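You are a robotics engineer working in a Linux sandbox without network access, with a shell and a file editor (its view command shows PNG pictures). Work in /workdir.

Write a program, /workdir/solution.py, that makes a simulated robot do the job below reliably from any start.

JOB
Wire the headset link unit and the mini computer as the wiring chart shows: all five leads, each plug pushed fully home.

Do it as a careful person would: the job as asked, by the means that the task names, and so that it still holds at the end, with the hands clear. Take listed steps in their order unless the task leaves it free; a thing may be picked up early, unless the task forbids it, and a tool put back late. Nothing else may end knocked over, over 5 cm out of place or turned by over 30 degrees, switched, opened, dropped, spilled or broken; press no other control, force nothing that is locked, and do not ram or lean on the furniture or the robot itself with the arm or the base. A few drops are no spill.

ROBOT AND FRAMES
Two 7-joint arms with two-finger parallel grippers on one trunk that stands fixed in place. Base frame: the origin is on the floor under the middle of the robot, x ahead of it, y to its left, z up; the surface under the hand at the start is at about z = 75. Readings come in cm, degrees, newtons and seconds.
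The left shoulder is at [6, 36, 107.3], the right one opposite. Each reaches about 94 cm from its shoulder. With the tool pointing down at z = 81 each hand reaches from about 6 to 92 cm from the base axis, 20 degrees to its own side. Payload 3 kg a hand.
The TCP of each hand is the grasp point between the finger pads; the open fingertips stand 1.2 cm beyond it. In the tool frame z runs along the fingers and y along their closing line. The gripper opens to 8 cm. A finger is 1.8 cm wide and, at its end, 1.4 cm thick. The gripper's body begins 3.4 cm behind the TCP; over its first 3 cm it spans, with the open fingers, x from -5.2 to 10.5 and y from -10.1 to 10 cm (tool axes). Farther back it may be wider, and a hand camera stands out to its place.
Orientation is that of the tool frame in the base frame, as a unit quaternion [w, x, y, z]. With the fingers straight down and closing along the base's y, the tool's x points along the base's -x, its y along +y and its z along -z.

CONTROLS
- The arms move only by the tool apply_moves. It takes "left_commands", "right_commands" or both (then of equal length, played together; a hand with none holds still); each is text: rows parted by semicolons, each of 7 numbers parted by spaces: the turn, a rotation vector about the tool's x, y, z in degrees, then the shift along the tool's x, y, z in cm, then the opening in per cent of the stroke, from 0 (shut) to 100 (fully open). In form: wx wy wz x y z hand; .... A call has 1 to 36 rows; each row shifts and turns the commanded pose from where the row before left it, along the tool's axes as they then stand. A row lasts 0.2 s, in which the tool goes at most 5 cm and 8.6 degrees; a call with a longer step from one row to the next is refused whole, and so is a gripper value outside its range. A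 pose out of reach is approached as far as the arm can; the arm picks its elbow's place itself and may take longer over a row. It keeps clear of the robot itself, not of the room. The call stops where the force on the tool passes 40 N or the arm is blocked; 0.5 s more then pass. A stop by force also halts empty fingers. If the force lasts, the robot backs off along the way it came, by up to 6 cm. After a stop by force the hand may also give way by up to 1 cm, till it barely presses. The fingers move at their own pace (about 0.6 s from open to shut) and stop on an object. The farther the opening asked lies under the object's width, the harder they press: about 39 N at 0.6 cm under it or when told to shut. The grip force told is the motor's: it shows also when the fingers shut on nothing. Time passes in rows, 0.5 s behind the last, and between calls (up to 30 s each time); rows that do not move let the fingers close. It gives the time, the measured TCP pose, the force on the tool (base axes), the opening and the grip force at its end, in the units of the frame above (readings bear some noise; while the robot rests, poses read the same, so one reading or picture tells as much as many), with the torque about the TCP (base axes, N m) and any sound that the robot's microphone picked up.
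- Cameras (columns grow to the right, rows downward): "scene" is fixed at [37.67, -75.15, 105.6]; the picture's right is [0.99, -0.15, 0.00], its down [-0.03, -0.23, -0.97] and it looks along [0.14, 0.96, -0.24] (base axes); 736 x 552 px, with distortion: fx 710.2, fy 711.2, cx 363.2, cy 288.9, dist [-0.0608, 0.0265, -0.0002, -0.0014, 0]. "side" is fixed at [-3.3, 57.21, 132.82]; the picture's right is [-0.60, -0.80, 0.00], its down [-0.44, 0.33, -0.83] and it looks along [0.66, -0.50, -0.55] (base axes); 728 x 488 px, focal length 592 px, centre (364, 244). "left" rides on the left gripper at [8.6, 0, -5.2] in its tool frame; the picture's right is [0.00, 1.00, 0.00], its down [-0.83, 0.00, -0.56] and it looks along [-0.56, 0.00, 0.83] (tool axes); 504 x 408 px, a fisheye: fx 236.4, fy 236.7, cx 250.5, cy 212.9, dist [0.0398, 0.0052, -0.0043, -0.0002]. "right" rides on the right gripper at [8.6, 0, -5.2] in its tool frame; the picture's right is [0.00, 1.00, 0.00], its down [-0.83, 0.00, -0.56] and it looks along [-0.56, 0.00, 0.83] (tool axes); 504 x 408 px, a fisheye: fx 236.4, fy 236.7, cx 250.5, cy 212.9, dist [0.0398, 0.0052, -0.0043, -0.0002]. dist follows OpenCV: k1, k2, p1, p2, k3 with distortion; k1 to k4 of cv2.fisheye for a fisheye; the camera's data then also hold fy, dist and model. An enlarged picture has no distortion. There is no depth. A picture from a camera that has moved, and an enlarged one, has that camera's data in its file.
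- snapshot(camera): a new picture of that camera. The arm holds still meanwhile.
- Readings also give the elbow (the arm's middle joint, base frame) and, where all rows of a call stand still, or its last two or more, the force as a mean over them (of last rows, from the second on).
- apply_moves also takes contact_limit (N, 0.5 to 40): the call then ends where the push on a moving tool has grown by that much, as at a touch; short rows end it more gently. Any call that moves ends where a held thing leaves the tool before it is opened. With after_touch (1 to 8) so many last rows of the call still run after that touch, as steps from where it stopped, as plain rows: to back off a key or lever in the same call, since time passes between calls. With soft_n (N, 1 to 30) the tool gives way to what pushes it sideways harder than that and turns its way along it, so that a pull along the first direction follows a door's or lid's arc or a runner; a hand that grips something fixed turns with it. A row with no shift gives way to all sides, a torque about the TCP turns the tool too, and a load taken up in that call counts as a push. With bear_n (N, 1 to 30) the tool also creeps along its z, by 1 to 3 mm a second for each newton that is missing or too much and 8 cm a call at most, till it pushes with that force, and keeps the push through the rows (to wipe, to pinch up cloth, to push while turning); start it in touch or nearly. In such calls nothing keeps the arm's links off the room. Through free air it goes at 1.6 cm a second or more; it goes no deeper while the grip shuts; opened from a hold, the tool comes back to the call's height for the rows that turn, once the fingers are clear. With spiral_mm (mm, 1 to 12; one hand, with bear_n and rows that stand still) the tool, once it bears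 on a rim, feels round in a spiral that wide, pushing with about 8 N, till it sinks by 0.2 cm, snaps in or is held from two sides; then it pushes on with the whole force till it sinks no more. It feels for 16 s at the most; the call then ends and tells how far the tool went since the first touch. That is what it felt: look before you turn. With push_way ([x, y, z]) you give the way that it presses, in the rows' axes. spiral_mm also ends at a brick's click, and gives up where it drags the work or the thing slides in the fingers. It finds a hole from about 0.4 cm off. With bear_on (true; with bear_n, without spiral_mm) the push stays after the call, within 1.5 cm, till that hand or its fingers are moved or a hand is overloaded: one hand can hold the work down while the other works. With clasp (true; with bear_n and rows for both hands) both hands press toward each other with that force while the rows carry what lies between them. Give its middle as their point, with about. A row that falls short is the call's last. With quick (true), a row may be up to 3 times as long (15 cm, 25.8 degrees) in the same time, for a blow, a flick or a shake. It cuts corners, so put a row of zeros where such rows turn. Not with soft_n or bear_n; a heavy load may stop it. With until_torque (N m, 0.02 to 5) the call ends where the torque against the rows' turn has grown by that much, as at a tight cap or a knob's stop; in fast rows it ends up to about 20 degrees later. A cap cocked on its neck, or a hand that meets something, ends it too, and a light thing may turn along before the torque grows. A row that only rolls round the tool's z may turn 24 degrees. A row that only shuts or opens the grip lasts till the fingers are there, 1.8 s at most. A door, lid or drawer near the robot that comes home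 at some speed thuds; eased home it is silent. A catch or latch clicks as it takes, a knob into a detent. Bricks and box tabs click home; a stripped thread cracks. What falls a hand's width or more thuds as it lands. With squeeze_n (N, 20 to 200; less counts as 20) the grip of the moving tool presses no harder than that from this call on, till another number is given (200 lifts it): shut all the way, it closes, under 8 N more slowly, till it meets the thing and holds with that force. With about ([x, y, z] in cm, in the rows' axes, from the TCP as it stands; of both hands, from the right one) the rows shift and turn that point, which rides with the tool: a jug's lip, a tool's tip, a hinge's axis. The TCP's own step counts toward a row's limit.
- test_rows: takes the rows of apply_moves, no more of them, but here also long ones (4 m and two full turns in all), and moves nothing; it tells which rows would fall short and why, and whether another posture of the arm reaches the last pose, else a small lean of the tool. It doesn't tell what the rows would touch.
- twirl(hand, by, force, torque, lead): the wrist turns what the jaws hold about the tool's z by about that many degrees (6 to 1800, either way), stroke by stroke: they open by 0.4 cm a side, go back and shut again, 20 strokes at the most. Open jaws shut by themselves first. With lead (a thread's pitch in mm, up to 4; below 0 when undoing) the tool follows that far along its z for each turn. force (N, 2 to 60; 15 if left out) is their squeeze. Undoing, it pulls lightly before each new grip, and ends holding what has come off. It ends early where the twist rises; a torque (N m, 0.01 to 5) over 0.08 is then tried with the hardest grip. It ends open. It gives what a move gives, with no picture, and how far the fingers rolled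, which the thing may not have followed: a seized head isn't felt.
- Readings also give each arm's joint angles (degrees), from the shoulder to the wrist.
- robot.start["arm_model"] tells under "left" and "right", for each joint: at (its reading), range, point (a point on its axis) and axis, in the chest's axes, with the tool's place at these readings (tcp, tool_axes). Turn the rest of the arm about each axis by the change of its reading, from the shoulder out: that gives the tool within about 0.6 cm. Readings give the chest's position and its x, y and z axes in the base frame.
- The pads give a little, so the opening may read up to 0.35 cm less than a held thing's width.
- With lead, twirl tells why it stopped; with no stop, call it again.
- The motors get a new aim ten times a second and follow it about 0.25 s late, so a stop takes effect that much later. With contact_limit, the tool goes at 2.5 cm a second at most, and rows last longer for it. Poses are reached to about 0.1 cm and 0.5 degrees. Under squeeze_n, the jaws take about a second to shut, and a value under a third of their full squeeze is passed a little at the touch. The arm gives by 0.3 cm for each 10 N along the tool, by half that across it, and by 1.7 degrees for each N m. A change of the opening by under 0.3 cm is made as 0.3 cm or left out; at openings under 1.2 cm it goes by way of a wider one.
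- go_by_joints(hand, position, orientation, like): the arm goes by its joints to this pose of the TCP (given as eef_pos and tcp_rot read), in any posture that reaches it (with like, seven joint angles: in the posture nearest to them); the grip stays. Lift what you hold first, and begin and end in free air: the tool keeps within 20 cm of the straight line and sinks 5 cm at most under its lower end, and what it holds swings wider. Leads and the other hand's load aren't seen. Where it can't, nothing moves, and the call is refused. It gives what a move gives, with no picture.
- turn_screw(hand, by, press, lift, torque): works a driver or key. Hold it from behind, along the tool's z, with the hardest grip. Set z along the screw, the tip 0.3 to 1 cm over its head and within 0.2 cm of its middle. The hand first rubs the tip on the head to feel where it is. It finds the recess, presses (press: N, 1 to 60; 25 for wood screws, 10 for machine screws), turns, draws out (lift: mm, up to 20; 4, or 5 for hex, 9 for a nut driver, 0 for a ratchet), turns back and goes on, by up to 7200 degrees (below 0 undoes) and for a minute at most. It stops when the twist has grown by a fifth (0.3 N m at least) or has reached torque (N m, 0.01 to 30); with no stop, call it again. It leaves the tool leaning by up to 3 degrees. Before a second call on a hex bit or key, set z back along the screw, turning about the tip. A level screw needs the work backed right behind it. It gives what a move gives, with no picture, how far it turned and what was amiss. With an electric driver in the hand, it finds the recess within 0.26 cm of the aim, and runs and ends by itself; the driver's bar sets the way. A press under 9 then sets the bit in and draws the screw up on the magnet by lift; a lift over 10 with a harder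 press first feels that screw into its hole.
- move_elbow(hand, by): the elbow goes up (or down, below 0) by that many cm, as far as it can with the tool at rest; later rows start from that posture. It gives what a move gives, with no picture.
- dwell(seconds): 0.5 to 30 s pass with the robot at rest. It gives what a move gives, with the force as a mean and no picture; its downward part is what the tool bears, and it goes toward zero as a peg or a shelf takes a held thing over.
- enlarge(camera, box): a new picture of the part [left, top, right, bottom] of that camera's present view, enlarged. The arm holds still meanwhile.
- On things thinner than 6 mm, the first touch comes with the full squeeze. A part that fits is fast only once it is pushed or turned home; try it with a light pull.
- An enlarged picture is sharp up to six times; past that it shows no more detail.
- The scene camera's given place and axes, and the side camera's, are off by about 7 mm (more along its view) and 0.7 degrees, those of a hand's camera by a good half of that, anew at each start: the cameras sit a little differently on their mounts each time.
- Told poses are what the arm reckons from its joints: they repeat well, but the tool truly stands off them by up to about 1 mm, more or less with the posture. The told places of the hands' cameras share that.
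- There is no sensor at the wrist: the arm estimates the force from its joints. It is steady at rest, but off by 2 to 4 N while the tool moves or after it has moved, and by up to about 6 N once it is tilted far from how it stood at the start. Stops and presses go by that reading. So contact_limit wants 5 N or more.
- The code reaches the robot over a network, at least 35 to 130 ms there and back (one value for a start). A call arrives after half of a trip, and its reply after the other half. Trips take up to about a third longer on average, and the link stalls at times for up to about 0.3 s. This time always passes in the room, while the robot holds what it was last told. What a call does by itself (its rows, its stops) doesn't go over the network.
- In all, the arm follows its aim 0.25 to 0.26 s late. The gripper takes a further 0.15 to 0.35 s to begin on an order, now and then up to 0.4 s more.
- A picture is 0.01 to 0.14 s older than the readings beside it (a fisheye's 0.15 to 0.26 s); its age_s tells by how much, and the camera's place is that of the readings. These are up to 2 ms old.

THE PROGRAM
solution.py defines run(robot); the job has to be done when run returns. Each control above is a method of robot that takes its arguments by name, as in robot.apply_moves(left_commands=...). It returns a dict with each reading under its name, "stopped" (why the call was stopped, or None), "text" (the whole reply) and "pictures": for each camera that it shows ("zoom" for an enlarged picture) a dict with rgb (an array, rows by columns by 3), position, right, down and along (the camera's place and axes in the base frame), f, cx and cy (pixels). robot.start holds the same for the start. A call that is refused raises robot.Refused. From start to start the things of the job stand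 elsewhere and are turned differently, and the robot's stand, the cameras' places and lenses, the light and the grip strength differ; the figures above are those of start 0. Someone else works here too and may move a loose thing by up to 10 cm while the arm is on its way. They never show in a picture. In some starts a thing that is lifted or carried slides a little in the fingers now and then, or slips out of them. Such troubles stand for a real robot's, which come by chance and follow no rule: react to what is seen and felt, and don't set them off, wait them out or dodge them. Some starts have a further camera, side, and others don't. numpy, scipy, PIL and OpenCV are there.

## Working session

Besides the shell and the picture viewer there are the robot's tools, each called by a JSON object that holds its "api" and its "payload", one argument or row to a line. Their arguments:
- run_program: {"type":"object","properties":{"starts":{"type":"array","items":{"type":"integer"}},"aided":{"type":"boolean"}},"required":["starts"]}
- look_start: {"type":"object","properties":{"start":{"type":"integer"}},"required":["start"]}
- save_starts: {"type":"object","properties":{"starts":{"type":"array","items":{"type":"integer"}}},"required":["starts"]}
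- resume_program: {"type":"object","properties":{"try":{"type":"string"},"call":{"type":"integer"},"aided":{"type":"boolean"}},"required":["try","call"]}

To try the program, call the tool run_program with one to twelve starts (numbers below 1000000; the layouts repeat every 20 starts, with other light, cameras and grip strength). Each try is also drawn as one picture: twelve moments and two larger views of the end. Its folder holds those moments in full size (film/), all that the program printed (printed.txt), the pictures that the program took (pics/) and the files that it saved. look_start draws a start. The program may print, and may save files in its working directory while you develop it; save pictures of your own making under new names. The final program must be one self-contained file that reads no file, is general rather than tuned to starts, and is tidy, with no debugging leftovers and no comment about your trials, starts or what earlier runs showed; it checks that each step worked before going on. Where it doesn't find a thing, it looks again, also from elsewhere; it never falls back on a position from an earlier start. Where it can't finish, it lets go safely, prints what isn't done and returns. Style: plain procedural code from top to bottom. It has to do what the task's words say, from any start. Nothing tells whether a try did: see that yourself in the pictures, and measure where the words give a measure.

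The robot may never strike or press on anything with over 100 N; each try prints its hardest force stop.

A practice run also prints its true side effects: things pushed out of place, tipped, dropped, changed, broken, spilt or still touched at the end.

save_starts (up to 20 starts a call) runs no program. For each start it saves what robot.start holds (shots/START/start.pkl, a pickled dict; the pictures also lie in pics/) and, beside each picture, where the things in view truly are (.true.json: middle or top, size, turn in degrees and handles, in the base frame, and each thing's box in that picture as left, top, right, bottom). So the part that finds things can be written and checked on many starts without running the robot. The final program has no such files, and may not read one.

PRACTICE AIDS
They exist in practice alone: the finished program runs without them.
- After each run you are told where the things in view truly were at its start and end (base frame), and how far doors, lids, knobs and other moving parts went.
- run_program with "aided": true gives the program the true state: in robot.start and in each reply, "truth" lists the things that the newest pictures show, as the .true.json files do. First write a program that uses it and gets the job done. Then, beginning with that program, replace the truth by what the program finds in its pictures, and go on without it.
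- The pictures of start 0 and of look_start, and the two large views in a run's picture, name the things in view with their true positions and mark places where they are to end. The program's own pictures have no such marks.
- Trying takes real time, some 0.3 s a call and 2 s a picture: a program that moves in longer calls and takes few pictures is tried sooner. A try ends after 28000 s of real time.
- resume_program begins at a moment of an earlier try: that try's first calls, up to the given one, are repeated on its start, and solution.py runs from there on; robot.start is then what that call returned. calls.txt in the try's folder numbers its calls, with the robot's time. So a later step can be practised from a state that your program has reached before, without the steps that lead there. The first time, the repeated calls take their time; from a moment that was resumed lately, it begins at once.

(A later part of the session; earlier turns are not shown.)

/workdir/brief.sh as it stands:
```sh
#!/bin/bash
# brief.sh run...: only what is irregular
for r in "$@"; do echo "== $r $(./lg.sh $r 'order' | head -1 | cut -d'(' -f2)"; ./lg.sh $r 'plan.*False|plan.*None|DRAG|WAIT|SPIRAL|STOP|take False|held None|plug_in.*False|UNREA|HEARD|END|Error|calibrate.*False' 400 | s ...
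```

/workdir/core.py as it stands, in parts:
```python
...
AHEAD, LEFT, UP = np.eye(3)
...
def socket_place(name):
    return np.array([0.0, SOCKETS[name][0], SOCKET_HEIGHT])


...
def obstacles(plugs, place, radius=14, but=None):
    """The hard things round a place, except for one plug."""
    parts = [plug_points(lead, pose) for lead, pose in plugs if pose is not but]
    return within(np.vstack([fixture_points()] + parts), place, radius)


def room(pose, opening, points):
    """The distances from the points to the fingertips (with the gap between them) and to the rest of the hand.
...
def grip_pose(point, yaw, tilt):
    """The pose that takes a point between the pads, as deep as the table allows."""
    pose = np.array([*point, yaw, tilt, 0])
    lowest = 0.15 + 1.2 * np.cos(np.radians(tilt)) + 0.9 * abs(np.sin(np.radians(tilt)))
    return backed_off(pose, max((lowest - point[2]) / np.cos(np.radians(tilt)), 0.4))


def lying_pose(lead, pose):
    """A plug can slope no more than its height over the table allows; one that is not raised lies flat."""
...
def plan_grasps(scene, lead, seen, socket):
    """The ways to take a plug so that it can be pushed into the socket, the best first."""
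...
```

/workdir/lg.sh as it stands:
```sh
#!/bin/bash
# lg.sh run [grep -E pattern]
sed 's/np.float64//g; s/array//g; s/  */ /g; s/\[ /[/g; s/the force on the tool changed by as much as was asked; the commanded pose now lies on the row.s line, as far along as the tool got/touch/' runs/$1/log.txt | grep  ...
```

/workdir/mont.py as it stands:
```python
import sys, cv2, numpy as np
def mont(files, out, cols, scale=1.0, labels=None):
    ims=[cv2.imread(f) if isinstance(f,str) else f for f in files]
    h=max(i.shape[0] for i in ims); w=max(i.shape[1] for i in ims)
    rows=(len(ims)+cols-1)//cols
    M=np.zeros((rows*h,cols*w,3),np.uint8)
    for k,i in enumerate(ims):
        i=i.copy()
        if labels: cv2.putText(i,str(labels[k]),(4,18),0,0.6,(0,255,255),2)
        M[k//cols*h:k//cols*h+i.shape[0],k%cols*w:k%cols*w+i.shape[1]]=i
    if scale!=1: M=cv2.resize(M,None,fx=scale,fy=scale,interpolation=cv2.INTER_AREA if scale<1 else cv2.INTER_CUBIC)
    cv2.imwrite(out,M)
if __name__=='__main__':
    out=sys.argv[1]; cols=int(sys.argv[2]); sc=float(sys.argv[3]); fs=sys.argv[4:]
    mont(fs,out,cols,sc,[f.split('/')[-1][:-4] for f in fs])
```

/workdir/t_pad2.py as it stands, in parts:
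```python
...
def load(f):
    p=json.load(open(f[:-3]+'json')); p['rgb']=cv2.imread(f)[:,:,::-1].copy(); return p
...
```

{"api": "run_program", "payload": {
  "starts": [320,322,323,326,329,331,332,334,335,337,338,339]
}}

```text
start 320: the program ran to its end; ended at 695 s after 524 calls; force stops 0; side effects: none; picture: runs/023_start320/film.png
truly, at the start (base frame, cm): red lead middle [38.8, 37.4, 75.2]; red plug middle [49.9, 38.6, 75.6], turned -100.0 degrees; red plug middle [48.9, 32.5, 75.6], turned -100.0 degrees; purple lead middle [44.6, 17.9, 75.4]; purple plug middle [53.6, 24.7, 75.6], turned -67.0 degrees; purple plug middle [55.7, 18.9, 75.6], turned -69.0 degrees; blue lead middle [48.5, 13.5, 75.3]; blue plug middle [59.6, 12.8, 75.5], turned -109.0 degrees; blue plug middle [57.6, 6.9, 75.5], turned -109.0 degrees; yellow lead middle [38.1, -1.4, 75.4]; yellow plug middle [49.4, 0.2, 75.7], turned -94.0 degrees; yellow plug middle [48.7, -5.7, 75.7], turned -98.0 degrees; green lead middle [41.8, -9.4, 75.3]; green plug middle [52.7, -12.7, 75.6], turned -121.0 degrees; green plug middle [49.6, -18.0, 75.6], turned -123.0 degrees; wiring chart middle [86.6, 13.8, 92.8], turned -90.0 degrees
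truly, at the end (base frame, cm): red lead middle [54.4, 32.0, 77.2]; red plug middle [65.0, 36.5, 79.2], turned -90.0 degrees; red plug middle [65.0, 27.6, 79.2], turned -90.0 degrees; purple lead middle [54.5, 17.2, 77.3]; purple plug middle [64.9, 23.0, 79.2], turned -90.0 degrees; purple plug middle [64.9, 11.5, 79.2], turned -90.0 degrees; blue lead middle [54.6, 12.8, 77.2]; blue plug middle [64.9, 18.4, 79.2], turned -90.0 degrees; blue plug middle [64.9, 7.1, 79.2], turned -90.0 degrees; yellow lead middle [54.5, -7.3, 77.2]; yellow plug middle [65.1, -1.7, 79.2], turned -90.0 degrees; yellow plug middle [65.2, -13.0, 79.2], turned -90.0 degrees; green lead middle [55.4, -15.9, 77.2]; green plug middle [65.2, -6.1, 79.2], turned -90.0 degrees; green plug middle [65.2, -25.8, 79.2], turned -90.0 degrees; sorter panel middle [61.0, -42.6, 81.1], turned 0.0 degrees
All five leads are plugged home.

start 322: the program ran to its end; ended at 747 s after 544 calls; force stops 0; side effects: none; picture: runs/023_start322/film.png
truly, at the start (base frame, cm): red lead middle [39.0, 30.4, 75.3]; red plug middle [49.7, 33.9, 75.6], turned -88.0 degrees; red plug middle [50.0, 27.7, 75.6], turned -88.0 degrees; purple lead middle [45.8, 13.5, 75.3]; purple plug middle [53.4, 21.5, 75.6], turned -62.0 degrees; purple plug middle [56.8, 16.2, 75.6], turned -60.0 degrees; blue lead middle [38.0, 8.5, 75.4]; blue plug middle [48.1, 13.5, 75.6], turned -78.0 degrees; blue plug middle [49.1, 7.5, 75.5], turned -81.0 degrees; yellow lead middle [40.2, -9.8, 75.3]; yellow plug middle [49.4, -3.1, 75.7], turned -70.0 degrees; yellow plug middle [51.5, -9.0, 75.7], turned -70.0 degrees; green lead middle [33.6, -19.1, 75.2]; green plug middle [45.0, -17.7, 75.6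], turned -98.0 degrees; green plug middle [44.1, -23.8, 75.6], turned -98.0 degrees; wiring chart middle [81.4, 7.3, 92.8], turned -87.0 degrees
truly, at the end (base frame, cm): red lead middle [49.4, 32.1, 77.3]; red plug middle [60.0, 36.5, 79.2], turned -90.0 degrees; red plug middle [60.0, 27.6, 79.2], turned -90.0 degrees; purple lead middle [49.6, 17.2, 77.2]; purple plug middle [59.9, 23.0, 79.2], turned -90.0 degrees; purple plug middle [59.9, 11.5, 79.2], turned -90.0 degrees; blue lead middle [49.5, 12.6, 77.4]; blue plug middle [59.9, 18.4, 79.2], turned -89.0 degrees; blue plug middle [59.9, 7.1, 79.2], turned -90.0 degrees; yellow lead middle [49.6, -7.4, 77.1]; yellow plug middle [60.1, -1.7, 79.2], turned -90.0 degrees; yellow plug middle [60.1, -13.0, 79.2], turned -90.0 degrees; green lead middle [50.4, -15.9, 77.5]; green plug middle [60.2, -6.1, 79.2], turned -90.0 degrees; green plug middle [60.2, -25.8, 79.2], turned -90.0 degrees; sorter panel middle [56.0, -42.7, 81.1], turned 0.0 degrees
Not done: green lead to speaker IN

start 323: the program ran to its end; ended at 563 s after 408 calls; force stops 0; side effects: none; picture: runs/023_start323/film.png
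truly, at the start (base frame, cm): red lead middle [42.6, 27.5, 75.3]; red plug middle [53.8, 29.0, 75.6], turned -98.0 degrees; red plug middle [52.9, 22.8, 75.6], turned -98.0 degrees; purple lead middle [38.2, 11.9, 75.3]; purple plug middle [49.3, 13.9, 75.6], turned -96.0 degrees; purple plug middle [48.7, 7.7, 75.6], turned -96.0 degrees; blue lead middle [44.6, -10.9, 75.9]; blue plug middle [55.7, -10.1, 75.5], turned -103.0 degrees; blue plug middle [54.3, -16.2, 75.5], turned -103.0 degrees; yellow lead middle [34.1, -7.0, 75.3]; yellow plug middle [45.4, -8.6, 75.7], turned -114.0 degrees; yellow plug middle [42.9, -14.2, 75.7], turned -114.0 degrees; green lead middle [32.2, -22.7, 75.2]; green plug middle [43.7, -22.0, 75.6], turned -102.0 degrees; green plug middle [42.4, -28.0, 75.6], turned -102.0 degrees; sorter panel middle [56.0, -52.6, 81.1], turned 0.0 degrees
truly, at the end (base frame, cm): red lead middle [49.4, 22.0, 77.3]; red plug middle [59.9, 26.5, 79.2], turned -90.0 degrees; red plug middle [59.9, 17.6, 79.2], turned -90.0 degrees; purple lead middle [49.5, 7.2, 77.2]; purple plug middle [59.9, 13.0, 79.2], turned -89.0 degrees; purple plug middle [59.9, 1.5, 79.2], turned -90.0 degrees; blue lead middle [49.6, 2.6, 77.6]; blue plug middle [59.9, 8.4, 79.2], turned -90.0 degrees; blue plug middle [59.9, -2.9, 79.2], turned -90.0 degrees; yellow lead middle [49.5, -17.3, 77.2]; yellow plug middle [60.2, -11.7, 79.2], turned -90.0 degrees; yellow plug middle [60.2, -23.0, 79.2], turned -90.0 degrees; green lead middle [50.5, -25.9, 77.2]; green plug middle [60.2, -16.1, 79.2], turned -90.0 degrees; green plug middle [60.2, -35.8, 79.2], turned -90.0 degrees; sorter panel middle [56.0, -52.6, 81.1], turned 0.0 degrees
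All five leads are plugged home.

start 326: the program ran to its end; ended at 560 s after 404 calls; force stops 0; side effects: none; picture: runs/023_start326/film.png
truly, at the start (base frame, cm): red lead middle [39.8, 19.8, 75.3]; red plug middle [51.1, 20.1, 75.6], turned -105.0 degrees; red plug middle [49.5, 14.1, 75.6], turned -105.0 degrees; purple lead middle [25.1, 2.3, 75.1]; purple plug middle [33.6, 9.6, 75.6], turned -65.0 degrees; purple plug middle [36.2, 4.0, 75.6], turned -65.0 degrees; blue lead middle [39.7, -9.0, 75.2]; blue plug middle [48.3, -8.7, 75.5], turned -74.0 degrees; blue plug middle [50.0, -14.6, 75.5], turned -74.0 degrees; yellow lead middle [28.7, -8.6, 75.3]; yellow plug middle [39.5, -12.1, 75.7], turned -124.0 degrees; yellow plug middle [36.1, -17.3, 75.7], turned -124.0 degrees; green lead middle [36.5, -27.6, 75.3]; green plug middle [47.8, -25.6, 75.6], turned -96.0 degrees; green plug middle [47.2, -31.8, 75.6], turned -96.0 degrees; sorter panel middle [51.0, -52.6, 81.1], turned 0.0 degrees
truly, at the end (base frame, cm): red lead middle [44.4, 22.1, 77.2]; red plug middle [54.9, 26.5, 79.2], turned -90.0 degrees; red plug middle [55.0, 17.6, 79.2], turned -90.0 degrees; purple lead middle [44.6, 7.3, 77.1]; purple plug middle [54.9, 13.0, 79.2], turned -90.0 degrees; purple plug middle [54.9, 1.5, 79.2], turned -90.0 degrees; blue lead middle [45.6, 6.1, 77.7]; blue plug middle [54.9, 8.4, 79.2], turned -90.0 degrees; blue plug middle [54.9, -2.9, 79.2], turned -90.0 degrees; yellow lead middle [44.5, -17.4, 77.2]; yellow plug middle [55.2, -11.7, 79.2], turned -90.0 degrees; yellow plug middle [55.1, -23.0, 79.2], turned -90.0 degrees; green lead middle [45.4, -25.9, 77.1]; green plug middle [55.2, -16.1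, 79.2], turned -90.0 degrees; green plug middle [55.2, -35.8, 79.1], turned -90.0 degrees; sorter panel middle [51.0, -52.6, 81.1], turned 0.0 degrees
All five leads are plugged home.

start 329: the program ran to its end; ended at 544 s after 403 calls; force stops 0; side effects: none; picture: runs/023_start329/film.png
truly, at the start (base frame, cm): red lead middle [34.9, 25.1, 75.3]; red plug middle [46.1, 26.1, 75.6], turned -101.0 degrees; red plug middle [44.9, 20.0, 75.6], turned -101.0 degrees; purple lead middle [42.1, 7.1, 75.3]; purple plug middle [51.3, 13.6, 75.6], turned -71.0 degrees; purple plug middle [53.3, 7.8, 75.6], turned -71.0 degrees; blue lead middle [41.3, -7.4, 75.3]; blue plug middle [50.1, -0.4, 75.5], turned -68.0 degrees; blue plug middle [52.5, -6.1, 75.5], turned -68.0 degrees; yellow lead middle [37.6, -19.5, 75.4]; yellow plug middle [48.1, -14.1, 75.7], turned -76.0 degrees; yellow plug middle [48.5, -20.0, 75.8], turned -75.0 degrees; green lead middle [40.4, -25.3, 75.4]; green plug middle [51.8, -25.3, 75.6], turned -105.0 degrees; green plug middle [50.3, -31.1, 75.6], turned -107.0 degrees; wiring chart middle [83.1, -0.9, 92.8], turned -84.0 degrees
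truly, at the end (base frame, cm): red lead middle [49.4, 22.0, 77.2]; red plug middle [60.0, 26.5, 79.2], turned -90.0 degrees; red plug middle [60.0, 17.6, 79.2], turned -90.0 degrees; purple lead middle [49.6, 7.2, 77.2]; purple plug middle [59.9, 13.0, 79.2], turned -90.0 degrees; purple plug middle [59.9, 1.5, 79.2], turned -90.0 degrees; blue lead middle [49.5, 2.8, 77.4]; blue plug middle [59.9, 8.4, 79.2], turned -90.0 degrees; blue plug middle [59.9, -2.9, 79.2], turned -90.0 degrees; yellow lead middle [49.6, -17.3, 77.1]; yellow plug middle [60.1, -11.7, 79.2], turned -90.0 degrees; yellow plug middle [60.2, -23.0, 79.2], turned -90.0 degrees; green lead middle [50.4, -25.9, 77.4]; green plug middle [60.2, -16.1, 79.2], turned -90.0 degrees; green plug middle [60.2, -35.8, 79.2], turned -90.0 degrees; sorter panel middle [56.0, -52.6, 81.1], turned 0.0 degrees
All five leads are plugged home.

start 331: the program ran to its end; ended at 551 s after 416 calls; force stops 0; side effects: none; picture: runs/023_start331/film.png
truly, at the start (base frame, cm): red lead middle [44.8, 22.4, 75.3]; red plug middle [55.3, 26.5, 75.6], turned -84.0 degrees; red plug middle [55.9, 20.3, 75.6], turned -84.0 degrees; purple lead middle [40.1, 6.1, 75.3]; purple plug middle [50.1, 11.3, 75.6], turned -78.0 degrees; purple plug middle [51.3, 5.3, 75.6], turned -78.0 degrees; blue lead middle [48.1, -4.8, 75.3]; blue plug middle [58.7, -1.1, 75.5], turned -87.0 degrees; blue plug middle [59.0, -7.3, 75.5], turned -87.0 degrees; yellow lead middle [45.3, -19.1, 75.3]; yellow plug middle [55.0, -13.2, 75.7], turned -74.0 degrees; yellow plug middle [56.7, -19.1, 75.7], turned -74.0 degrees; green lead middle [44.7, -31.1, 75.3]; green plug middle [54.2, -24.7, 75.6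], turned -72.0 degrees; green plug middle [56.1, -30.6, 75.6], turned -72.0 degrees; wiring chart middle [86.4, 4.3, 92.8], turned -93.0 degrees
truly, at the end (base frame, cm): red lead middle [54.4, 22.0, 77.2]; red plug middle [65.0, 26.5, 79.2], turned -90.0 degrees; red plug middle [65.0, 17.6, 79.2], turned -90.0 degrees; purple lead middle [54.6, 7.4, 77.2]; purple plug middle [64.9, 13.0, 79.2], turned -90.0 degrees; purple plug middle [64.9, 1.5, 79.2], turned -90.0 degrees; blue lead middle [54.5, 2.7, 77.4]; blue plug middle [64.9, 8.4, 79.2], turned -90.0 degrees; blue plug middle [64.9, -2.9, 79.2], turned -90.0 degrees; yellow lead middle [54.6, -17.3, 77.1]; yellow plug middle [65.2, -11.7, 79.2], turned -90.0 degrees; yellow plug middle [65.2, -23.0, 79.2], turned -90.0 degrees; green lead middle [55.4, -25.9, 77.5]; green plug middle [65.2, -16.1, 79.2], turned -90.0 degrees; green plug middle [65.2, -35.8, 79.2], turned -90.0 degrees; sorter panel middle [61.0, -52.6, 81.1], turned 0.0 degrees
All five leads are plugged home.

start 332: the program ran to its end; ended at 620 s after 438 calls; force stops 0; side effects: none; picture: runs/023_start332/film.png
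truly, at the start (base frame, cm): red lead middle [41.6, 39.3, 75.3]; red plug middle [52.5, 42.2, 75.6], turned -91.0 degrees; red plug middle [52.4, 36.0, 75.6], turned -91.0 degrees; purple lead middle [37.5, 16.4, 75.2]; purple plug middle [44.7, 25.0, 75.6], turned -56.0 degrees; purple plug middle [48.1, 19.8, 75.6], turned -56.0 degrees; blue lead middle [50.0, 17.5, 75.4]; blue plug middle [61.0, 18.0, 75.5], turned -102.0 degrees; blue plug middle [59.7, 11.9, 75.5], turned -102.0 degrees; yellow lead middle [42.6, -3.7, 75.3]; yellow plug middle [50.5, 4.6, 75.7], turned -59.0 degrees; yellow plug middle [53.6, -0.7, 75.7], turned -59.0 degrees; green lead middle [40.5, -15.6, 75.3]; green plug middle [51.8, -13.4, 75.6], turned -95.0 degrees; green plug middle [51.2, -19.6, 75.6], turned -95.0 degrees
truly, at the end (base frame, cm): red lead middle [54.4, 37.0, 77.2]; red plug middle [65.0, 41.5, 79.2], turned -90.0 degrees; red plug middle [65.0, 32.6, 79.2], turned -90.0 degrees; purple lead middle [54.9, 23.4, 77.3]; purple plug middle [64.9, 28.0, 79.2], turned -90.0 degrees; purple plug middle [64.9, 16.5, 79.2], turned -90.0 degrees; blue lead middle [54.6, 18.0, 77.1]; blue plug middle [64.9, 23.4, 79.2], turned -90.0 degrees; blue plug middle [64.9, 12.1, 79.2], turned -90.0 degrees; yellow lead middle [54.6, -2.3, 77.1]; yellow plug middle [65.1, 3.3, 79.2], turned -90.0 degrees; yellow plug middle [65.1, -8.0, 79.2], turned -90.0 degrees; green lead middle [55.4, -10.9, 77.5]; green plug middle [65.2, -1.1, 79.2], turned -90.0 degrees; green plug middle [65.2, -20.8, 79.2], turned -90.0 degrees; sorter panel middle [61.0, -37.7, 81.1], turned 0.0 degrees
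All five leads are plugged home.

start 334: the program ran to its end; ended at 569 s after 404 calls; force stops 0; side effects: none; picture: runs/023_start334/film.png
truly, at the start (base frame, cm): red lead middle [40.1, 28.7, 75.3]; red plug middle [51.3, 28.8, 75.6], turned -106.0 degrees; red plug middle [49.6, 22.8, 75.6], turned -106.0 degrees; purple lead middle [35.6, 2.4, 75.3]; purple plug middle [43.1, 10.8, 75.6], turned -58.0 degrees; purple plug middle [46.4, 5.6, 75.6], turned -58.0 degrees; blue lead middle [44.0, -3.3, 75.3]; blue plug middle [55.2, -2.1, 75.5], turned -100.0 degrees; blue plug middle [54.1, -8.2, 75.5], turned -100.0 degrees; yellow lead middle [34.3, -9.5, 75.3]; yellow plug middle [45.7, -9.0, 75.7], turned -104.0 degrees; yellow plug middle [44.3, -15.1, 75.7], turned -104.0 degrees; green lead middle [36.4, -35.3, 75.3]; green plug middle [43.8, -26.5, 75.6], turned -56.0 degrees; green plug middle [47.3, -31.7, 75.6], turned -56.0 degrees; wiring chart middle [84.6, 0.0, 92.8], turned -97.0 degrees
truly, at the end (base frame, cm): red lead middle [49.4, 22.0, 77.2]; red plug middle [60.0, 26.5, 79.2], turned -90.0 degrees; red plug middle [60.0, 17.6, 79.2], turned -90.0 degrees; purple lead middle [49.6, 7.3, 77.2]; purple plug middle [59.9, 13.0, 79.2], turned -90.0 degrees; purple plug middle [59.9, 1.5, 79.2], turned -90.0 degrees; blue lead middle [49.5, 2.8, 77.4]; blue plug middle [59.9, 8.4, 79.2], turned -90.0 degrees; blue plug middle [59.9, -2.9, 79.2], turned -89.0 degrees; yellow lead middle [49.5, -17.3, 77.1]; yellow plug middle [60.1, -11.7, 79.2], turned -90.0 degrees; yellow plug middle [60.1, -22.9, 79.2], turned -90.0 degrees; green lead middle [50.4, -25.9, 77.5]; green plug middle [60.2, -16.1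, 79.2], turned -90.0 degrees; green plug middle [60.2, -35.8, 79.2], turned -90.0 degrees; sorter panel middle [56.0, -52.6, 81.1], turned 0.0 degrees
All five leads are plugged home.

start 335: the program ran to its end; ended at 721 s after 530 calls; force stops 0; side effects: none; picture: runs/023_start335/film.png
truly, at the start (base frame, cm): red lead middle [38.1, 19.6, 75.3]; red plug middle [45.2, 28.3, 75.6], turned -56.0 degrees; red plug middle [48.7, 23.3, 75.6], turned -55.0 degrees; purple lead middle [33.9, 13.8, 75.4]; purple plug middle [45.1, 15.4, 75.6], turned -99.0 degrees; purple plug middle [44.0, 9.3, 75.6], turned -94.0 degrees; blue lead middle [39.6, -6.9, 75.3]; blue plug middle [49.0, -0.8, 75.5], turned -73.0 degrees; blue plug middle [50.8, -6.7, 75.5], turned -74.0 degrees; yellow lead middle [30.3, -13.5, 75.6]; yellow plug middle [38.4, -5.8, 75.7], turned -63.0 degrees; yellow plug middle [41.6, -11.0, 75.7], turned -65.0 degrees; green lead middle [27.9, -18.8, 75.2]; green plug middle [39.3, -21.5, 75.6], turned -118.0 degrees; green plug middle [35.8, -26.8, 75.6], turned -119.0 degrees; wiring chart middle [76.8, 2.7, 92.8], turned -92.0 degrees
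truly, at the end (base frame, cm): red lead middle [44.4, 27.1, 77.2]; red plug middle [55.0, 31.5, 79.2], turned -90.0 degrees; red plug middle [55.0, 22.6, 79.2], turned -90.0 degrees; purple lead middle [44.6, 12.3, 77.1]; purple plug middle [54.9, 18.0, 79.2], turned -90.0 degrees; purple plug middle [54.9, 6.5, 79.2], turned -90.0 degrees; blue lead middle [44.9, 5.6, 77.3]; blue plug middle [54.9, 13.4, 79.2], turned -89.0 degrees; blue plug middle [54.9, 2.1, 79.2], turned -89.0 degrees; yellow lead middle [44.5, -12.6, 77.3]; yellow plug middle [55.2, -6.7, 79.2], turned -90.0 degrees; yellow plug middle [55.1, -18.0, 79.2], turned -90.0 degrees; green lead middle [45.4, -20.9, 77.4]; green plug middle [55.2, -11.1, 79.2], turned -90.0 degrees; green plug middle [55.2, -30.8, 79.2], turned -90.0 degrees; sorter panel middle [51.0, -47.6, 81.1], turned 0.0 degrees
All five leads are plugged home.

start 337: the program ran to its end; ended at 568 s after 400 calls; force stops 0; side effects: none; picture: runs/023_start337/film.png
truly, at the start (base frame, cm): red lead middle [42.1, 30.3, 75.3]; red plug middle [53.4, 30.9, 75.6], turned -103.0 degrees; red plug middle [51.9, 24.8, 75.6], turned -103.0 degrees; purple lead middle [32.7, 20.8, 75.2]; purple plug middle [43.8, 19.6, 75.6], turned -112.0 degrees; purple plug middle [41.5, 13.9, 75.6], turned -112.0 degrees; blue lead middle [38.1, 4.2, 75.3]; blue plug middle [48.9, 7.2, 75.5], turned -91.0 degrees; blue plug middle [48.9, 1.0, 75.5], turned -91.0 degrees; yellow lead middle [40.2, -9.3, 75.3]; yellow plug middle [51.7, -9.2, 75.7], turned -106.0 degrees; yellow plug middle [50.0, -15.2, 75.7], turned -106.0 degrees; green lead middle [44.7, -22.8, 75.3]; green plug middle [56.1, -23.3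, 75.6], turned -108.0 degrees; green plug middle [54.2, -29.2, 75.6], turned -108.0 degrees; wiring chart middle [81.0, 4.5, 92.8], turned -93.0 degrees
truly, at the end (base frame, cm): red lead middle [49.4, 27.0, 77.2]; red plug middle [60.0, 31.5, 79.2], turned -90.0 degrees; red plug middle [60.0, 22.6, 79.2], turned -90.0 degrees; purple lead middle [49.5, 12.2, 77.3]; purple plug middle [59.9, 18.0, 79.2], turned -90.0 degrees; purple plug middle [59.9, 6.5, 79.2], turned -90.0 degrees; blue lead middle [49.6, 7.8, 77.2]; blue plug middle [59.9, 13.4, 79.2], turned -90.0 degrees; blue plug middle [59.9, 2.1, 79.2], turned -90.0 degrees; yellow lead middle [49.6, -12.3, 77.1]; yellow plug middle [60.1, -6.7, 79.2], turned -90.0 degrees; yellow plug middle [60.2, -18.0, 79.2], turned -90.0 degrees; green lead middle [50.4, -20.9, 77.5]; green plug middle [60.2, -11.1, 79.2], turned -90.0 degrees; green plug middle [60.2, -30.8, 79.2], turned -90.0 degrees; sorter panel middle [56.0, -47.6, 81.1], turned 0.0 degrees
All five leads are plugged home.

start 338: the program ran to its end; ended at 559 s after 406 calls; force stops 0; side effects: none; picture: runs/023_start338/film.png
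truly, at the start (base frame, cm): red lead middle [36.9, 34.3, 75.3]; red plug middle [48.1, 33.4, 75.6], turned -111.0 degrees; red plug middle [46.0, 27.6, 75.6], turned -111.0 degrees; purple lead middle [27.5, 12.4, 75.2]; purple plug middle [36.1, 19.5, 75.6], turned -67.0 degrees; purple plug middle [38.6, 13.8, 75.6], turned -67.0 degrees; blue lead middle [34.9, -0.6, 75.3]; blue plug middle [44.9, 4.5, 75.5], turned -79.0 degrees; blue plug middle [46.1, -1.6, 75.5], turned -79.0 degrees; yellow lead middle [35.4, -12.6, 75.3]; yellow plug middle [44.2, -7.8, 75.7], turned -61.0 degrees; yellow plug middle [47.2, -13.2, 75.7], turned -61.0 degrees; green lead middle [26.6, -17.5, 75.2]; green plug middle [38.0, -18.5, 75.6], turned -111.0 degrees; green plug middle [35.8, -24.3, 75.6], turned -111.0 degrees; wiring chart middle [78.5, 3.1, 92.8], turned -89.0 degrees
truly, at the end (base frame, cm): red lead middle [44.4, 27.0, 77.2]; red plug middle [55.0, 31.5, 79.2], turned -90.0 degrees; red plug middle [55.0, 22.6, 79.2], turned -90.0 degrees; purple lead middle [44.5, 12.2, 77.3]; purple plug middle [54.9, 18.0, 79.2], turned -90.0 degrees; purple plug middle [54.9, 6.5, 79.2], turned -90.0 degrees; blue lead middle [44.6, 7.8, 77.2]; blue plug middle [54.9, 13.4, 79.2], turned -90.0 degrees; blue plug middle [54.9, 2.1, 79.2], turned -90.0 degrees; yellow lead middle [45.0, -10.1, 77.1]; yellow plug middle [55.1, -6.7, 79.2], turned -90.0 degrees; yellow plug middle [55.1, -18.0, 79.2], turned -90.0 degrees; green lead middle [45.4, -20.9, 77.3]; green plug middle [55.2, -11.1, 79.2], turned -90.0 degrees; green plug middle [55.2, -30.8, 79.2], turned -90.0 degrees; sorter panel middle [51.0, -47.7, 81.1], turned 0.0 degrees
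All five leads are plugged home.

start 339: the program ran to its end; ended at 650 s after 480 calls; force stops 0; side effects: none; picture: runs/023_start339/film.png
truly, at the start (base frame, cm): red lead middle [41.7, 17.6, 75.3]; red plug middle [48.1, 26.4, 75.6], turned -52.0 degrees; red plug middle [52.6, 21.7, 75.7], turned -60.0 degrees; purple lead middle [43.5, 14.9, 75.5]; purple plug middle [54.6, 13.3, 75.6], turned -115.0 degrees; purple plug middle [52.0, 7.6, 75.6], turned -114.0 degrees; blue lead middle [50.3, -5.1, 75.3]; blue plug middle [58.8, 0.3, 75.5], turned -57.0 degrees; blue plug middle [62.1, -4.9, 75.5], turned -57.0 degrees; yellow lead middle [35.7, -14.3, 75.1]; yellow plug middle [45.9, -9.3, 75.7], turned -80.0 degrees; yellow plug middle [47.0, -15.4, 75.7], turned -80.0 degrees; green lead middle [46.8, -36.1, 75.3]; green plug middle [55.1, -28.1, 75.6], turned -62.0 degrees; green plug middle [58.0, -33.6, 75.6], turned -62.0 degrees; sorter panel middle [61.0, -52.6, 81.1], turned 0.0 degrees
truly, at the end (base frame, cm): red lead middle [54.6, 20.4, 77.2]; red plug middle [65.0, 26.5, 79.2], turned -89.0 degrees; red plug middle [64.9, 17.6, 79.2], turned -88.0 degrees; purple lead middle [55.2, 10.1, 77.9]; purple plug middle [64.9, 13.0, 79.2], turned -90.0 degrees; purple plug middle [64.9, 1.5, 79.2], turned -90.0 degrees; blue lead middle [54.9, 4.8, 77.2]; blue plug middle [64.9, 8.4, 79.2], turned -90.0 degrees; blue plug middle [64.9, -2.9, 79.2], turned -90.0 degrees; yellow lead middle [54.6, -17.3, 77.1]; yellow plug middle [65.2, -11.7, 79.2], turned -90.0 degrees; yellow plug middle [65.2, -23.0, 79.2], turned -90.0 degrees; green lead middle [55.4, -25.9, 77.6]; green plug middle [65.2, -16.1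, 79.2], turned -90.0 degrees; green plug middle [65.2, -35.8, 79.3], turned -90.0 degrees; sorter panel middle [61.0, -52.6, 81.1], turned 0.0 degrees
All five leads are plugged home.
```

```bash
cd /workdir && ./lg.sh 023_start322 . 190 | awk '$1>500' | grep -v 'inspect \(link\|supply\|comp\|switch\)'; W=130 ./brief.sh $(ls runs | grep ^023_start | grep -v 322) | grep -v 'plan '
```

```text
 504.1 #366 near [0.11 0.03 -0. -0.23 -0.07 0.02] support 0.96
 511.1 #370 take True [-0.04 0.04 -0.02] 1.08 1.2 -89 -40 138 142 101 9 -35
 514.9 #372 held [0.21 0.02 -0.02 -0.08 0.11 -0.27]
 514.9 #372 socket computer SOUND [-0.01 0.02] width 1.08
 525.9 #384 push 0.59:1 0.27:1 0.27:2 0.13:3 0.24:5 0.14:9 0.30:11* 0.15:13 0.00:20 F [-8. -2. 2.] -96 -51 130 118 66 25 -10
 525.9 #384 plug_in computer SOUND True
 542.5 #393 survey right [-38.28 -2.6 0. ] y2+0 g1+1
 542.5 #393 state green in [-0.09] [-16.8 -29. 0.7 -73.3 -1.2 -3.8] todo ['speaker IN']
 542.5 #394 plan speaker IN (([-17.2, -27.6, 1.6, -73.3, 29. , 0. ]), (2.8), (0.95), True)
 547.9 #396 near [0.08 0.02 -0. 0.46 -0.33 0.02] support 0.96
 554.8 #400 take True [0.03 -0.04 -0.01] 1.08 1.2 -71 -62 120 143 59 34 71
 559.8 #402 held [0.27 0.08 -0.01 -0.04 0.23 -0.51]
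 559.8 #402 socket speaker IN [-0. 0.02] width 1.08
 572.4 #416 push 0.68:1 0.28:0 0.15:3 0.13:6 0.30:6 0.06:10 0.12:15 0.06:19 0.32:16* 0.10:20 0.01:28 F [-12. -1. 0.] -142 -32 149 141 -28 -20 44
 572.4 #416 plug_in speaker IN True
 586.0 #421 posture right -42 -55 59 141 45 79 -9
 591.9 #427 survey right [-40.3 -2.57 0. ] y2+0 g2+0
 591.9 #427 state green in [-0.09 0.1 ] todo []
 619.8 #449 inspect speaker IN [0.16 0.06]
 619.8 #449 order ('green', 'yellow') 2
 625.9 #455 survey right [-40.35 -2.59 0. ] y2+0 g2+0
 625.9 #455 state green in [-0.1 0.16] todo ['speaker IN']
 625.9 #455 plan speaker IN None
 632.0 #461 survey right [-27.48 1.84 0. ] b1+0 y2+0 g1+0
 632.0 #461 state yellow in [-0.05 -0.07] todo ['computer NETWORK', 'switch DESK']
 632.0 #462 plan computer NETWORK (([-2.2, -7.2, 4.6, 0.2, 18. , 0. ]), (2.6), (1.0), True)
 636.3 #464 near [0.08 0.01 0. -0.01 -0.1 -0.05] support 1.00
 642.7 #468 take True [-0.06 -0.04 -0.03] 1.5 1.6 -95 -54 131 112 62 26 -3
 646.8 #473 push 0.01:10 0.00:15 0.00:22 0.00:32 F [-12. -3. 3.] -95 -54 131 112 62 27 -3
 663.5 #482 survey right [-27.51 1.82 0. ] b1+0 y2+0 g1+0
 663.5 #482 state yellow in [-0.04 -0.04] todo ['switch DESK']
 663.5 #483 plan switch DESK (([-2.2, -18.5, 4.6, -0.2, 18. , 0. ]), (3.2), (-2.34), False)
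 667.6 #485 near [0.07 0.03 -0. 0.28 -0.34 0.02] support 1.00
 674.0 #489 take True [-0.08 -0.07 -0.01] 1.54 1.6 -108 -43 140 124 64 15 -18
 678.1 #494 push 0.00:10 0.01:17 0.00:23 0.00:33 F [-13. -4. 1.] -108 -43 140 124 64 16 -19
 694.5 #503 survey right [-27.51 1.83 0. ] b1+0 y2+0 g1+0
 694.5 #503 state yellow in [-0.02 -0.03] todo []
 702.5 #509 survey right [-40.31 -2.59 0. ] y2+0 g2+0
 702.5 #509 state green in [-0.09 0.08] todo ['speaker IN']
 702.5 #509 plan speaker IN None
 706.0 #511 posture right -42 -54 59 141 45 79 -9
 711.9 #517 survey right [-40.34 -2.58 0. ] y2+0 g2+0
 711.9 #517 state green in [-0.1 0.06] todo ['speaker IN']
 711.9 #517 plan speaker IN None
 718.3 #523 survey right [-40.33 -2.6 0. ] y2+0 g2+0
 718.3 #523 state green in [-0.07 0.12] todo ['speaker IN']
 718.3 #523 plan speaker IN None
 747.2 #544 END real 741
== 023_start320 'blue', 'purple', 'red', 'green', 'yellow') 22
 249.0 #198 STOP left "left hand OOR: row 6 row 6: the arm can't take that pose from this posture; short by 4.1 cm and 0.0 degrees
 695.3 #524 END real 700
  unreachable x1
== 023_start323 'purple', 'red', 'blue', 'green', 'yellow') 0
 562.5 #408 END real 571
  unreachable x4
== 023_start326 'red', 'purple', 'blue', 'green', 'yellow') 0
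 560.1 #404 END real 586
== 023_start329 'purple', 'red', 'blue', 'yellow', 'green') 16
 543.6 #403 END real 569
== 023_start331 'red', 'purple', 'blue', 'yellow', 'green') 16
 551.4 #416 END real 583
  unreachable x1
== 023_start332 'red', 'purple', 'blue', 'yellow', 'green') 21
 178.8 #137 WAIT purple {'purple' 'blue'}
 316.1 #237 DRAG purple behind 3.5 score 3.5 -20.9 7.2 28.7 -6.6 -4.6 -20.  from -18. 9.1 34.7 to -24.1 3.4 14.7
 620.1 #438 END real 642
  unreachable x1
== 023_start334 'red', 'purple', 'blue', 'yellow', 'green') 4
 480.4 #342 STOP right 'right hand OOR: row 29 row 29: joint 5 6 at its end ; short by 0.7 cm and 1.0 degrees' -9.02 -11.63 18.32 
 481.8 #343 STOP right 'right hand OOR: row 4 row 4: joint 5 6 at its end ; short by 0.6 cm and 1.0 degrees' -9. -11.7 19.09 -0.18
 482.7 #344 STOP right 'right hand OOR: row 1 row 1: joint 5 6 at its end ; short by 3.4 cm and 1.0 degrees' -9.2 -11.81 19.96 -0.
 568.5 #404 END real 611
== 023_start335 'red', 'purple', 'blue', 'yellow', 'green') 0
 359.8 #282 DRAG yellow behind 5.5 score 2.2 -16.7 -0.2 76.8 -5.7 -5.6 -45.  from -15.2 5.1 74.4 to -17.7 -3.1 29.4
 376.4 #288 STOP right  16: touch -20.69 -4.36 1.99 40.12 0.79 -0.17 goal -22.4 -5.75 1.6 31.84 0. 0.  F 5.09 2.41 0.  -61 -48 120
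 395.9 #301 DRAG yellow behind 3.5 score 3.0 -17.4 -1.8 70.7 -2.8 -7.5 -45.  from -16.2 1.4 69.5 to -17.1 -7.9 24.5
 410.9 #307 STOP right  9: touch -18.13 -4.37 1.71 53.01 0.67 -0.2  goal -20.21 -9.31 1.6 25.69 0. 0.  F 4.29 3.11 0.3  -69 -45 12
 429.8 #320 DRAG yellow behind 3.5 score 3.0 -17.2 -2.3 74.4 -2.9 -7.4 -45.  from -16.1 0.9 68.6 to -17. -8.3 23.6
 444.9 #326 STOP right  8: touch -17.89 -4.64 1.83 59.63 0.14 -0.21 goal -20.17 -9.79 1.6 29.39 0. 0.  F 3.39 2.81 0.4  -72 -42 12
 721.0 #530 END real 770
== 023_start337 'blue', 'purple', 'red', 'yellow', 'green') 1
 567.8 #400 END real 585
== 023_start338 'red', 'blue', 'purple', 'yellow', 'green') 7
 106.3 #88 STOP left 'left hand OOR: row 1 row 1: joint 5 6 at its end ; short by 3.5 cm and 0.0 degrees' -9.01 22.14 21.78 0.03 1
 558.6 #406 END real 601
== 023_start339 'purple', 'red', 'blue', 'yellow', 'green') 19
 282.8 #220 DRAG blue behind 5.5 score 1.1 -10.7 5.1 -5.6 -1.3 7.9 -20.  from -5.3 5.6 9.2 to -6.8 11.6 -10.8
 541.9 #398 STOP right 'right hand OOR: row 33 row 33: joint 6 7 at its end ; short by 0.7 cm and 1.0 degrees' -9.17 -31.33 20.74 
 542.6 #399 STOP right 'right hand OOR: row 1 row 1: joint 6 7 at its end ; short by 3.2 cm and 0.0 degrees' -9.24 -31.47 21.24 -0
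 649.6 #480 END real 712
```

```bash
cd /workdir && ./lg.sh 023_start322 'inspect|calibrate' 150; cat > t_sp.py <<'E'
from showfit import *
S=pickle.load(open('runs/023_start322/survey455.pkl','rb'))['scene']
plug=S['sitting']['green']['speaker IN']; print(plug, lying_pose('green',plug))
print(len(plan_grasps(S,'green',plug,'speaker IN')))
at=obstacles([],socket_place('speaker IN'))
for tilt in (18,24,29,32,35):
  for behind in (1.6,2.0,2.4):
    p=np.r_[socket_place('speaker IN')-[1.5,0,0],0,0,0]
    pose=grip_pose(p[:3]+AHEAD*(1.5-behind),0,tilt)
    print(tilt,behind,np.round(room(pose,1.9,at),2),end=' | ')
  print()
E
python3 t_sp.py
```

```text
 24.2 #24 calibrate left True [61.38 5.47 75.04] [-0.02 -0.2 1.2 -0.35 -0.04 0.47]
 54.2 #50 calibrate right True [61.42 5.56 75.01] [-0.32 -0.21 0.01 -0.4 -0.12 0.26]
 597.5 #430 inspect supply OUT [-0.07 0. ]
 599.3 #432 inspect link POWER [-0.08 -0.12]
 601.1 #434 inspect link VIDEO [-0.07 0.35]
 603.1 #436 inspect computer VIDEO [-0.06 -0.21]
 604.9 #438 inspect link DATA [-0.08 0.5 ]
 606.9 #440 inspect computer HEADSET [-0.05 -0.36]
 613.7 #443 inspect computer NETWORK [0.16 0.18]
 615.7 #445 inspect switch DESK [0.17 0.18]
 617.5 #447 inspect computer SOUND [0.09 0.34]
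 619.8 #449 inspect speaker IN [0.16 0.06]
 724.0 #526 inspect supply OUT [-0.05 -0.05]
 725.8 #528 inspect link POWER [-0.08 -0.09]
 727.6 #530 inspect link VIDEO [-0.05 0.24]
 729.6 #532 inspect computer VIDEO [-0.06 -0.02]
 731.4 #534 inspect link DATA [-0.05 0.45]
 733.4 #536 inspect computer HEADSET [-0.03 -0.16]
 740.2 #539 inspect computer NETWORK [0.16 0.08]
 742.2 #541 inspect switch DESK [0.2 -0.12]
 744.0 #543 inspect computer SOUND [0.08 0.09]
[ -1.34 -31.31   4.23   0.29   0.08   0.27] [ -1.34 -31.31   4.23   0.29   0.08   0.27]
0
18 1.6 [ 0.42 -1.37] | 18 2.0 [ 0.72 -1.13] | 18 2.4 [ 1.09 -0.76] | 
24 1.6 [ 0.42 -0.87] | 24 2.0 [ 0.66 -0.51] | 24 2.4 [ 1.03 -0.27] | 
29 1.6 [ 0.33 -0.39] | 29 2.0 [ 0.68 -0.04] | 29 2.4 [0.94 0.18] | 
32 1.6 [ 0.35 -0.12] | 32 2.0 [0.61 0.22] | 32 2.4 [0.95 0.46] | 
35 1.6 [0.37 0.14] | 35 2.0 [0.64 0.47] | 35 2.4 [0.87 0.76] | 
```

```bash
cd /workdir && ./lg.sh 023_start335 . 170 | awk '$1>300 && $1<560' | grep -v 'socket\|near\|posture'; cat t_dr.py
```

```text
 308.9 #243 survey left [-7.4 21.92 0. ] r0+1 p2+0 b2+0 y0+1
 308.9 #243 state blue in [0.08 0.22] todo []
 308.9 #243 order ('yellow', 'green') 0
 319.5 #250 survey right [-20.59 9.56 0. ] p1+0 b1+0 y0+2
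 319.5 #250 state yellow in [] [-14.7 -11.5 0.7 -6.1 -0.6 -4.8] [-14.2 4.6 0.8 30.9 -7.6 2.7] todo ['switch DESK', 'computer NETWORK']
 319.5 #251 plan switch DESK (([-15.4, -11.5, 1.6, -6.1, 18. , 0. ]), (3.2), (1.2), True)
 330.1 #257 take True [-0.09 0. -0.06] 1.51 1.6 -57 -64 118 144 101 35 -14
 333.7 #259 held [0.05 -0.02 -0.03 -0.09 0.97 -0.32]
 343.8 #271 push 0.69:-0 0.14:3 0.24:2 0.15:6 0.15:10 0.15:13 0.26:13* 0.08:20 0.00:28 F [-10. 1. 1.] -80 -64 112 134 96 42 -35
 343.8 #271 plug_in switch DESK True
 359.8 #280 survey right [-27.5 13.59 0. ] p1+0 b2+0 y1+1 g0+2
 359.8 #280 state yellow in [-0.] [-15.2 5.1 0.9 74.4 -3.2 2.8] todo ['computer NETWORK']
 359.8 #281 plan computer NETWORK (([-15.4, 4.7, 1.6, 74.4, 18. , 0. ]), (2.1), (0.35), False)
 359.8 #282 DRAG yellow behind 5.5 score 2.2 [-16.7 -0.2 76.8] [-5.7 -5.6 -45. ] from [-15.2 5.1 74.4] to [-17.7 -3.1 29.4]
 372.7 #287 take True [-0.02 0.01 0.05] 0.29 0.37 -70 -51 124 130 72 43 -76
 376.4 #288 STOP right stopped in row 16 (right hand): touch [-20.69 -4.36 1.99 40.12 0.79 -0.17] goal [-22.4 -5.75 1.6 31.84 0. 0. ] F [5.09 2.41 0. ] -61 -48 120 140 78
 395.9 #299 survey right [-27.56 14.08 0. ] p1+0 b2+0 y1+1 g0+2
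 395.9 #299 state yellow in [-0.04] [-16.2 1.4 0.8 69.5 -5.2 0.4] todo ['computer NETWORK']
 395.9 #300 plan computer NETWORK (([-16.3, 1.1, 1.5, 69.5, 12. , 0. ]), (3.2), (-1.64), False)
 395.9 #301 DRAG yellow behind 3.5 score 3.0 [-17.4 -1.8 70.7] [-2.8 -7.5 -45. ] from [-16.2 1.4 69.5] to [-17.1 -7.9 24.5]
 408.5 #306 take True [-0.03 0.03 0. ] 0.26 0.37 -72 -46 126 133 69 39 -70
 410.9 #307 STOP right stopped in row 9 (right hand): touch [-18.13 -4.37 1.71 53.01 0.67 -0.2 ] goal [-20.21 -9.31 1.6 25.69 0. 0. ] F [4.29 3.11 0.3 ] -69 -45 124 137 7
 429.8 #318 survey right [-27.58 10.4 0. ] p1+0 b1+0 y1+1 g0+2
 429.8 #318 state yellow in [0.03] [-16.1 0.9 0.8 68.6 -4. -4.4] todo ['computer NETWORK']
 429.8 #319 plan computer NETWORK (([-16.3, 0.3, 1.5, 68.6, 12. , 0. ]), (3.2), (-1.84), False)
 429.8 #320 DRAG yellow behind 3.5 score 3.0 [-17.2 -2.3 74.4] [-2.9 -7.4 -45. ] from [-16.1 0.9 68.6] to [-17. -8.3 23.6]
 442.8 #325 take True [-0.02 0.05 0.06] 0.26 0.37 -75 -44 129 134 67 36 -74
 444.9 #326 STOP right stopped in row 8 (right hand): touch [-17.89 -4.64 1.83 59.63 0.14 -0.21] goal [-20.17 -9.79 1.6 29.39 0. 0. ] F [3.39 2.81 0.4 ] -72 -42 126 138 7
 464.0 #337 survey right [-27.57 9.93 0. ] p1+0 b1+0 y1+1 g0+2
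 464.0 #337 state yellow in [-0.01] [-15.6 0.3 0.8 60.3 -3.5 -0.5] todo ['computer NETWORK']
 464.0 #338 plan computer NETWORK (([-15.8, -0. , 1.6, 60.3, 18. , 0. ]), (3.2), (-2.06), False)
 476.9 #344 take True [0.05 -0.06 0.12] 1.57 1.6 -72 -47 128 133 102 32 -86
 481.5 #346 held [0.73 -0.03 0.02 -0.02 11.17 0.81]
 483.2 #348 held [0.13 0.04 -0.05 0.01 1.51 0.57]
 493.3 #360 push 0.69:-0 0.14:2 0.18:4 0.21:5 0.13:10 0.20:12 0.23:11* 0.09:19 0.02:26 F [-13. -2. 2.] -85 -57 117 120 68 48 -9
 493.3 #360 plug_in computer NETWORK True
 509.4 #369 survey right [-27.53 1.8 0. ] b1+0 y2+0 g0+2
 509.4 #369 state yellow in [0.08 0.02] todo []
 516.6 #375 survey right [-36.28 -12.97 0. ] y1+0 g0+2
 516.6 #375 state green in [] [-20.8 -27.3 0.4 -28.8 0.4 -6.8] [-17.4 -22. 0.5 -28.2 -0.1 1.8] todo ['computer SOUND', 'speaker IN']
 516.6 #376 plan computer SOUND (([-18.1, -21.6, 1.6, -28.2, 18. , 0. ]), (2.8), (1.2), True)
 527.0 #382 take True [-0.02 0.05 0.01] 1.1 1.2 -66 -50 124 153 101 22 -4
 530.7 #384 held [0.16 -0. -0.05 -0.06 3.39 -0.49]
 540.9 #396 push 0.68:1 0.21:1 0.15:4 0.21:4 0.18:7 0.09:11 0.31:12 0.13:16* -0.00:23 F [-9. -0. -1.] -86 -51 122 128 77 31 -21
 540.9 #396 plug_in computer SOUND True
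 556.7 #405 survey right [-36.3 -2.6 0. ] y2+0 g1+1
 556.7 #405 state green in [-0.03] [-19.8 -27.2 0.6 -82. 0.4 0.5] todo ['speaker IN']
 556.7 #406 plan speaker IN (([-20. , -25.8, 1.6, -82. , 29. , 0. ]), (2.8), (0.95), True)
import glob,re,pickle,numpy as np,cv2
from core import *
np.set_printoptions(suppress=True,linewidth=200,precision=1,floatmode='fixed')
num=lambda s:np.array(re.findall(r'-?\d+\.?\d*',s),float)
pts=[]
for run in sorted(glob.glob('runs/01[5-7]_*')+glob.glob('runs/02*')):
    sv=sorted(glob.glob(run+'/survey*.pkl')); ns=[int(f[-7:-4]) for f in sv]
    if not sv: continue
    S={n:pickle.load(open(f,'rb'))['scene'] for n,f in zip(ns,sv)}
    L=open(run+'/log.txt').read().split('\n')
    for l in L:
        m=re.search(r'#(\d+)  state (\w+)',l)
        if m and int(m[1]) in S:
            s=S[int(m[1])]; lead=m[2]
            if len(s['sitting'][lead])==1 and len(s['loose'][lead])==1:
                (k,a),=s['sitting'][lead].items(); p=s['loose'][lead][0]; sg=1 if k==WIRING[lead][1] else -1
                pts.append((p[0],sg*(p[1]-a[1]),sg*p[3]))
        m=re.search(r'#(\d+)  DRAG (\w+) behind (\S+) score \S+ \[(.*?)\] \[(.*?)\] from \[(.*?)\] to \[(.*?)\]',l)
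        if m:
            n=int(m[1]); lead=m[2]; b=S[max(k for k in ns if k<=n)]; later=[k for k in ns if k>n]
            if not later or not b['sitting'][lead]: continue
            a=S[later[0]]['loose'][lead]
            if not a: continue
            (k,an),=b['sitting'][lead].items(); sg=1 if k==WIRING[lead][1] else -1
            f=lambda p:np.array([p[0],sg*(p[1]-an[1]),sg*p[2]])
            print('%-13s %-6s b%4.1f'%(run[5:],lead,float(m[3])),'from',f(num(m[6])),'aim',f(num(m[7])),'got',f(a[0][[0,1,3]]))
P=np.array(pts); print(len(P))
im=np.full((520,520,3),255,np.uint8)
for v in range(0,26,2): cv2.line(im,(0,v*20),(520,v*20),(225,)*3); cv2.line(im,(v*20,0),(v*20,520),(225,)*3); cv2.putText(im,str(-v),(0,v*20),0,.35,0); cv2.putText(im,str(v-6),(v*20,10),0,.35,0)
for x,y,a in P:
    c=np.array([(y+6)*20,-x*20]); cv2.circle(im,tuple(c.astype(int)),2,(0,0,255),-1); cv2.line(im,tuple(c.astype(int)),tuple((c+10*np.array([np.sin(np.radians(a)),-np.cos(np.radians(a))])).astype(int)),(255,0,0))
cv2.imwrite('v/a.png',im)
```

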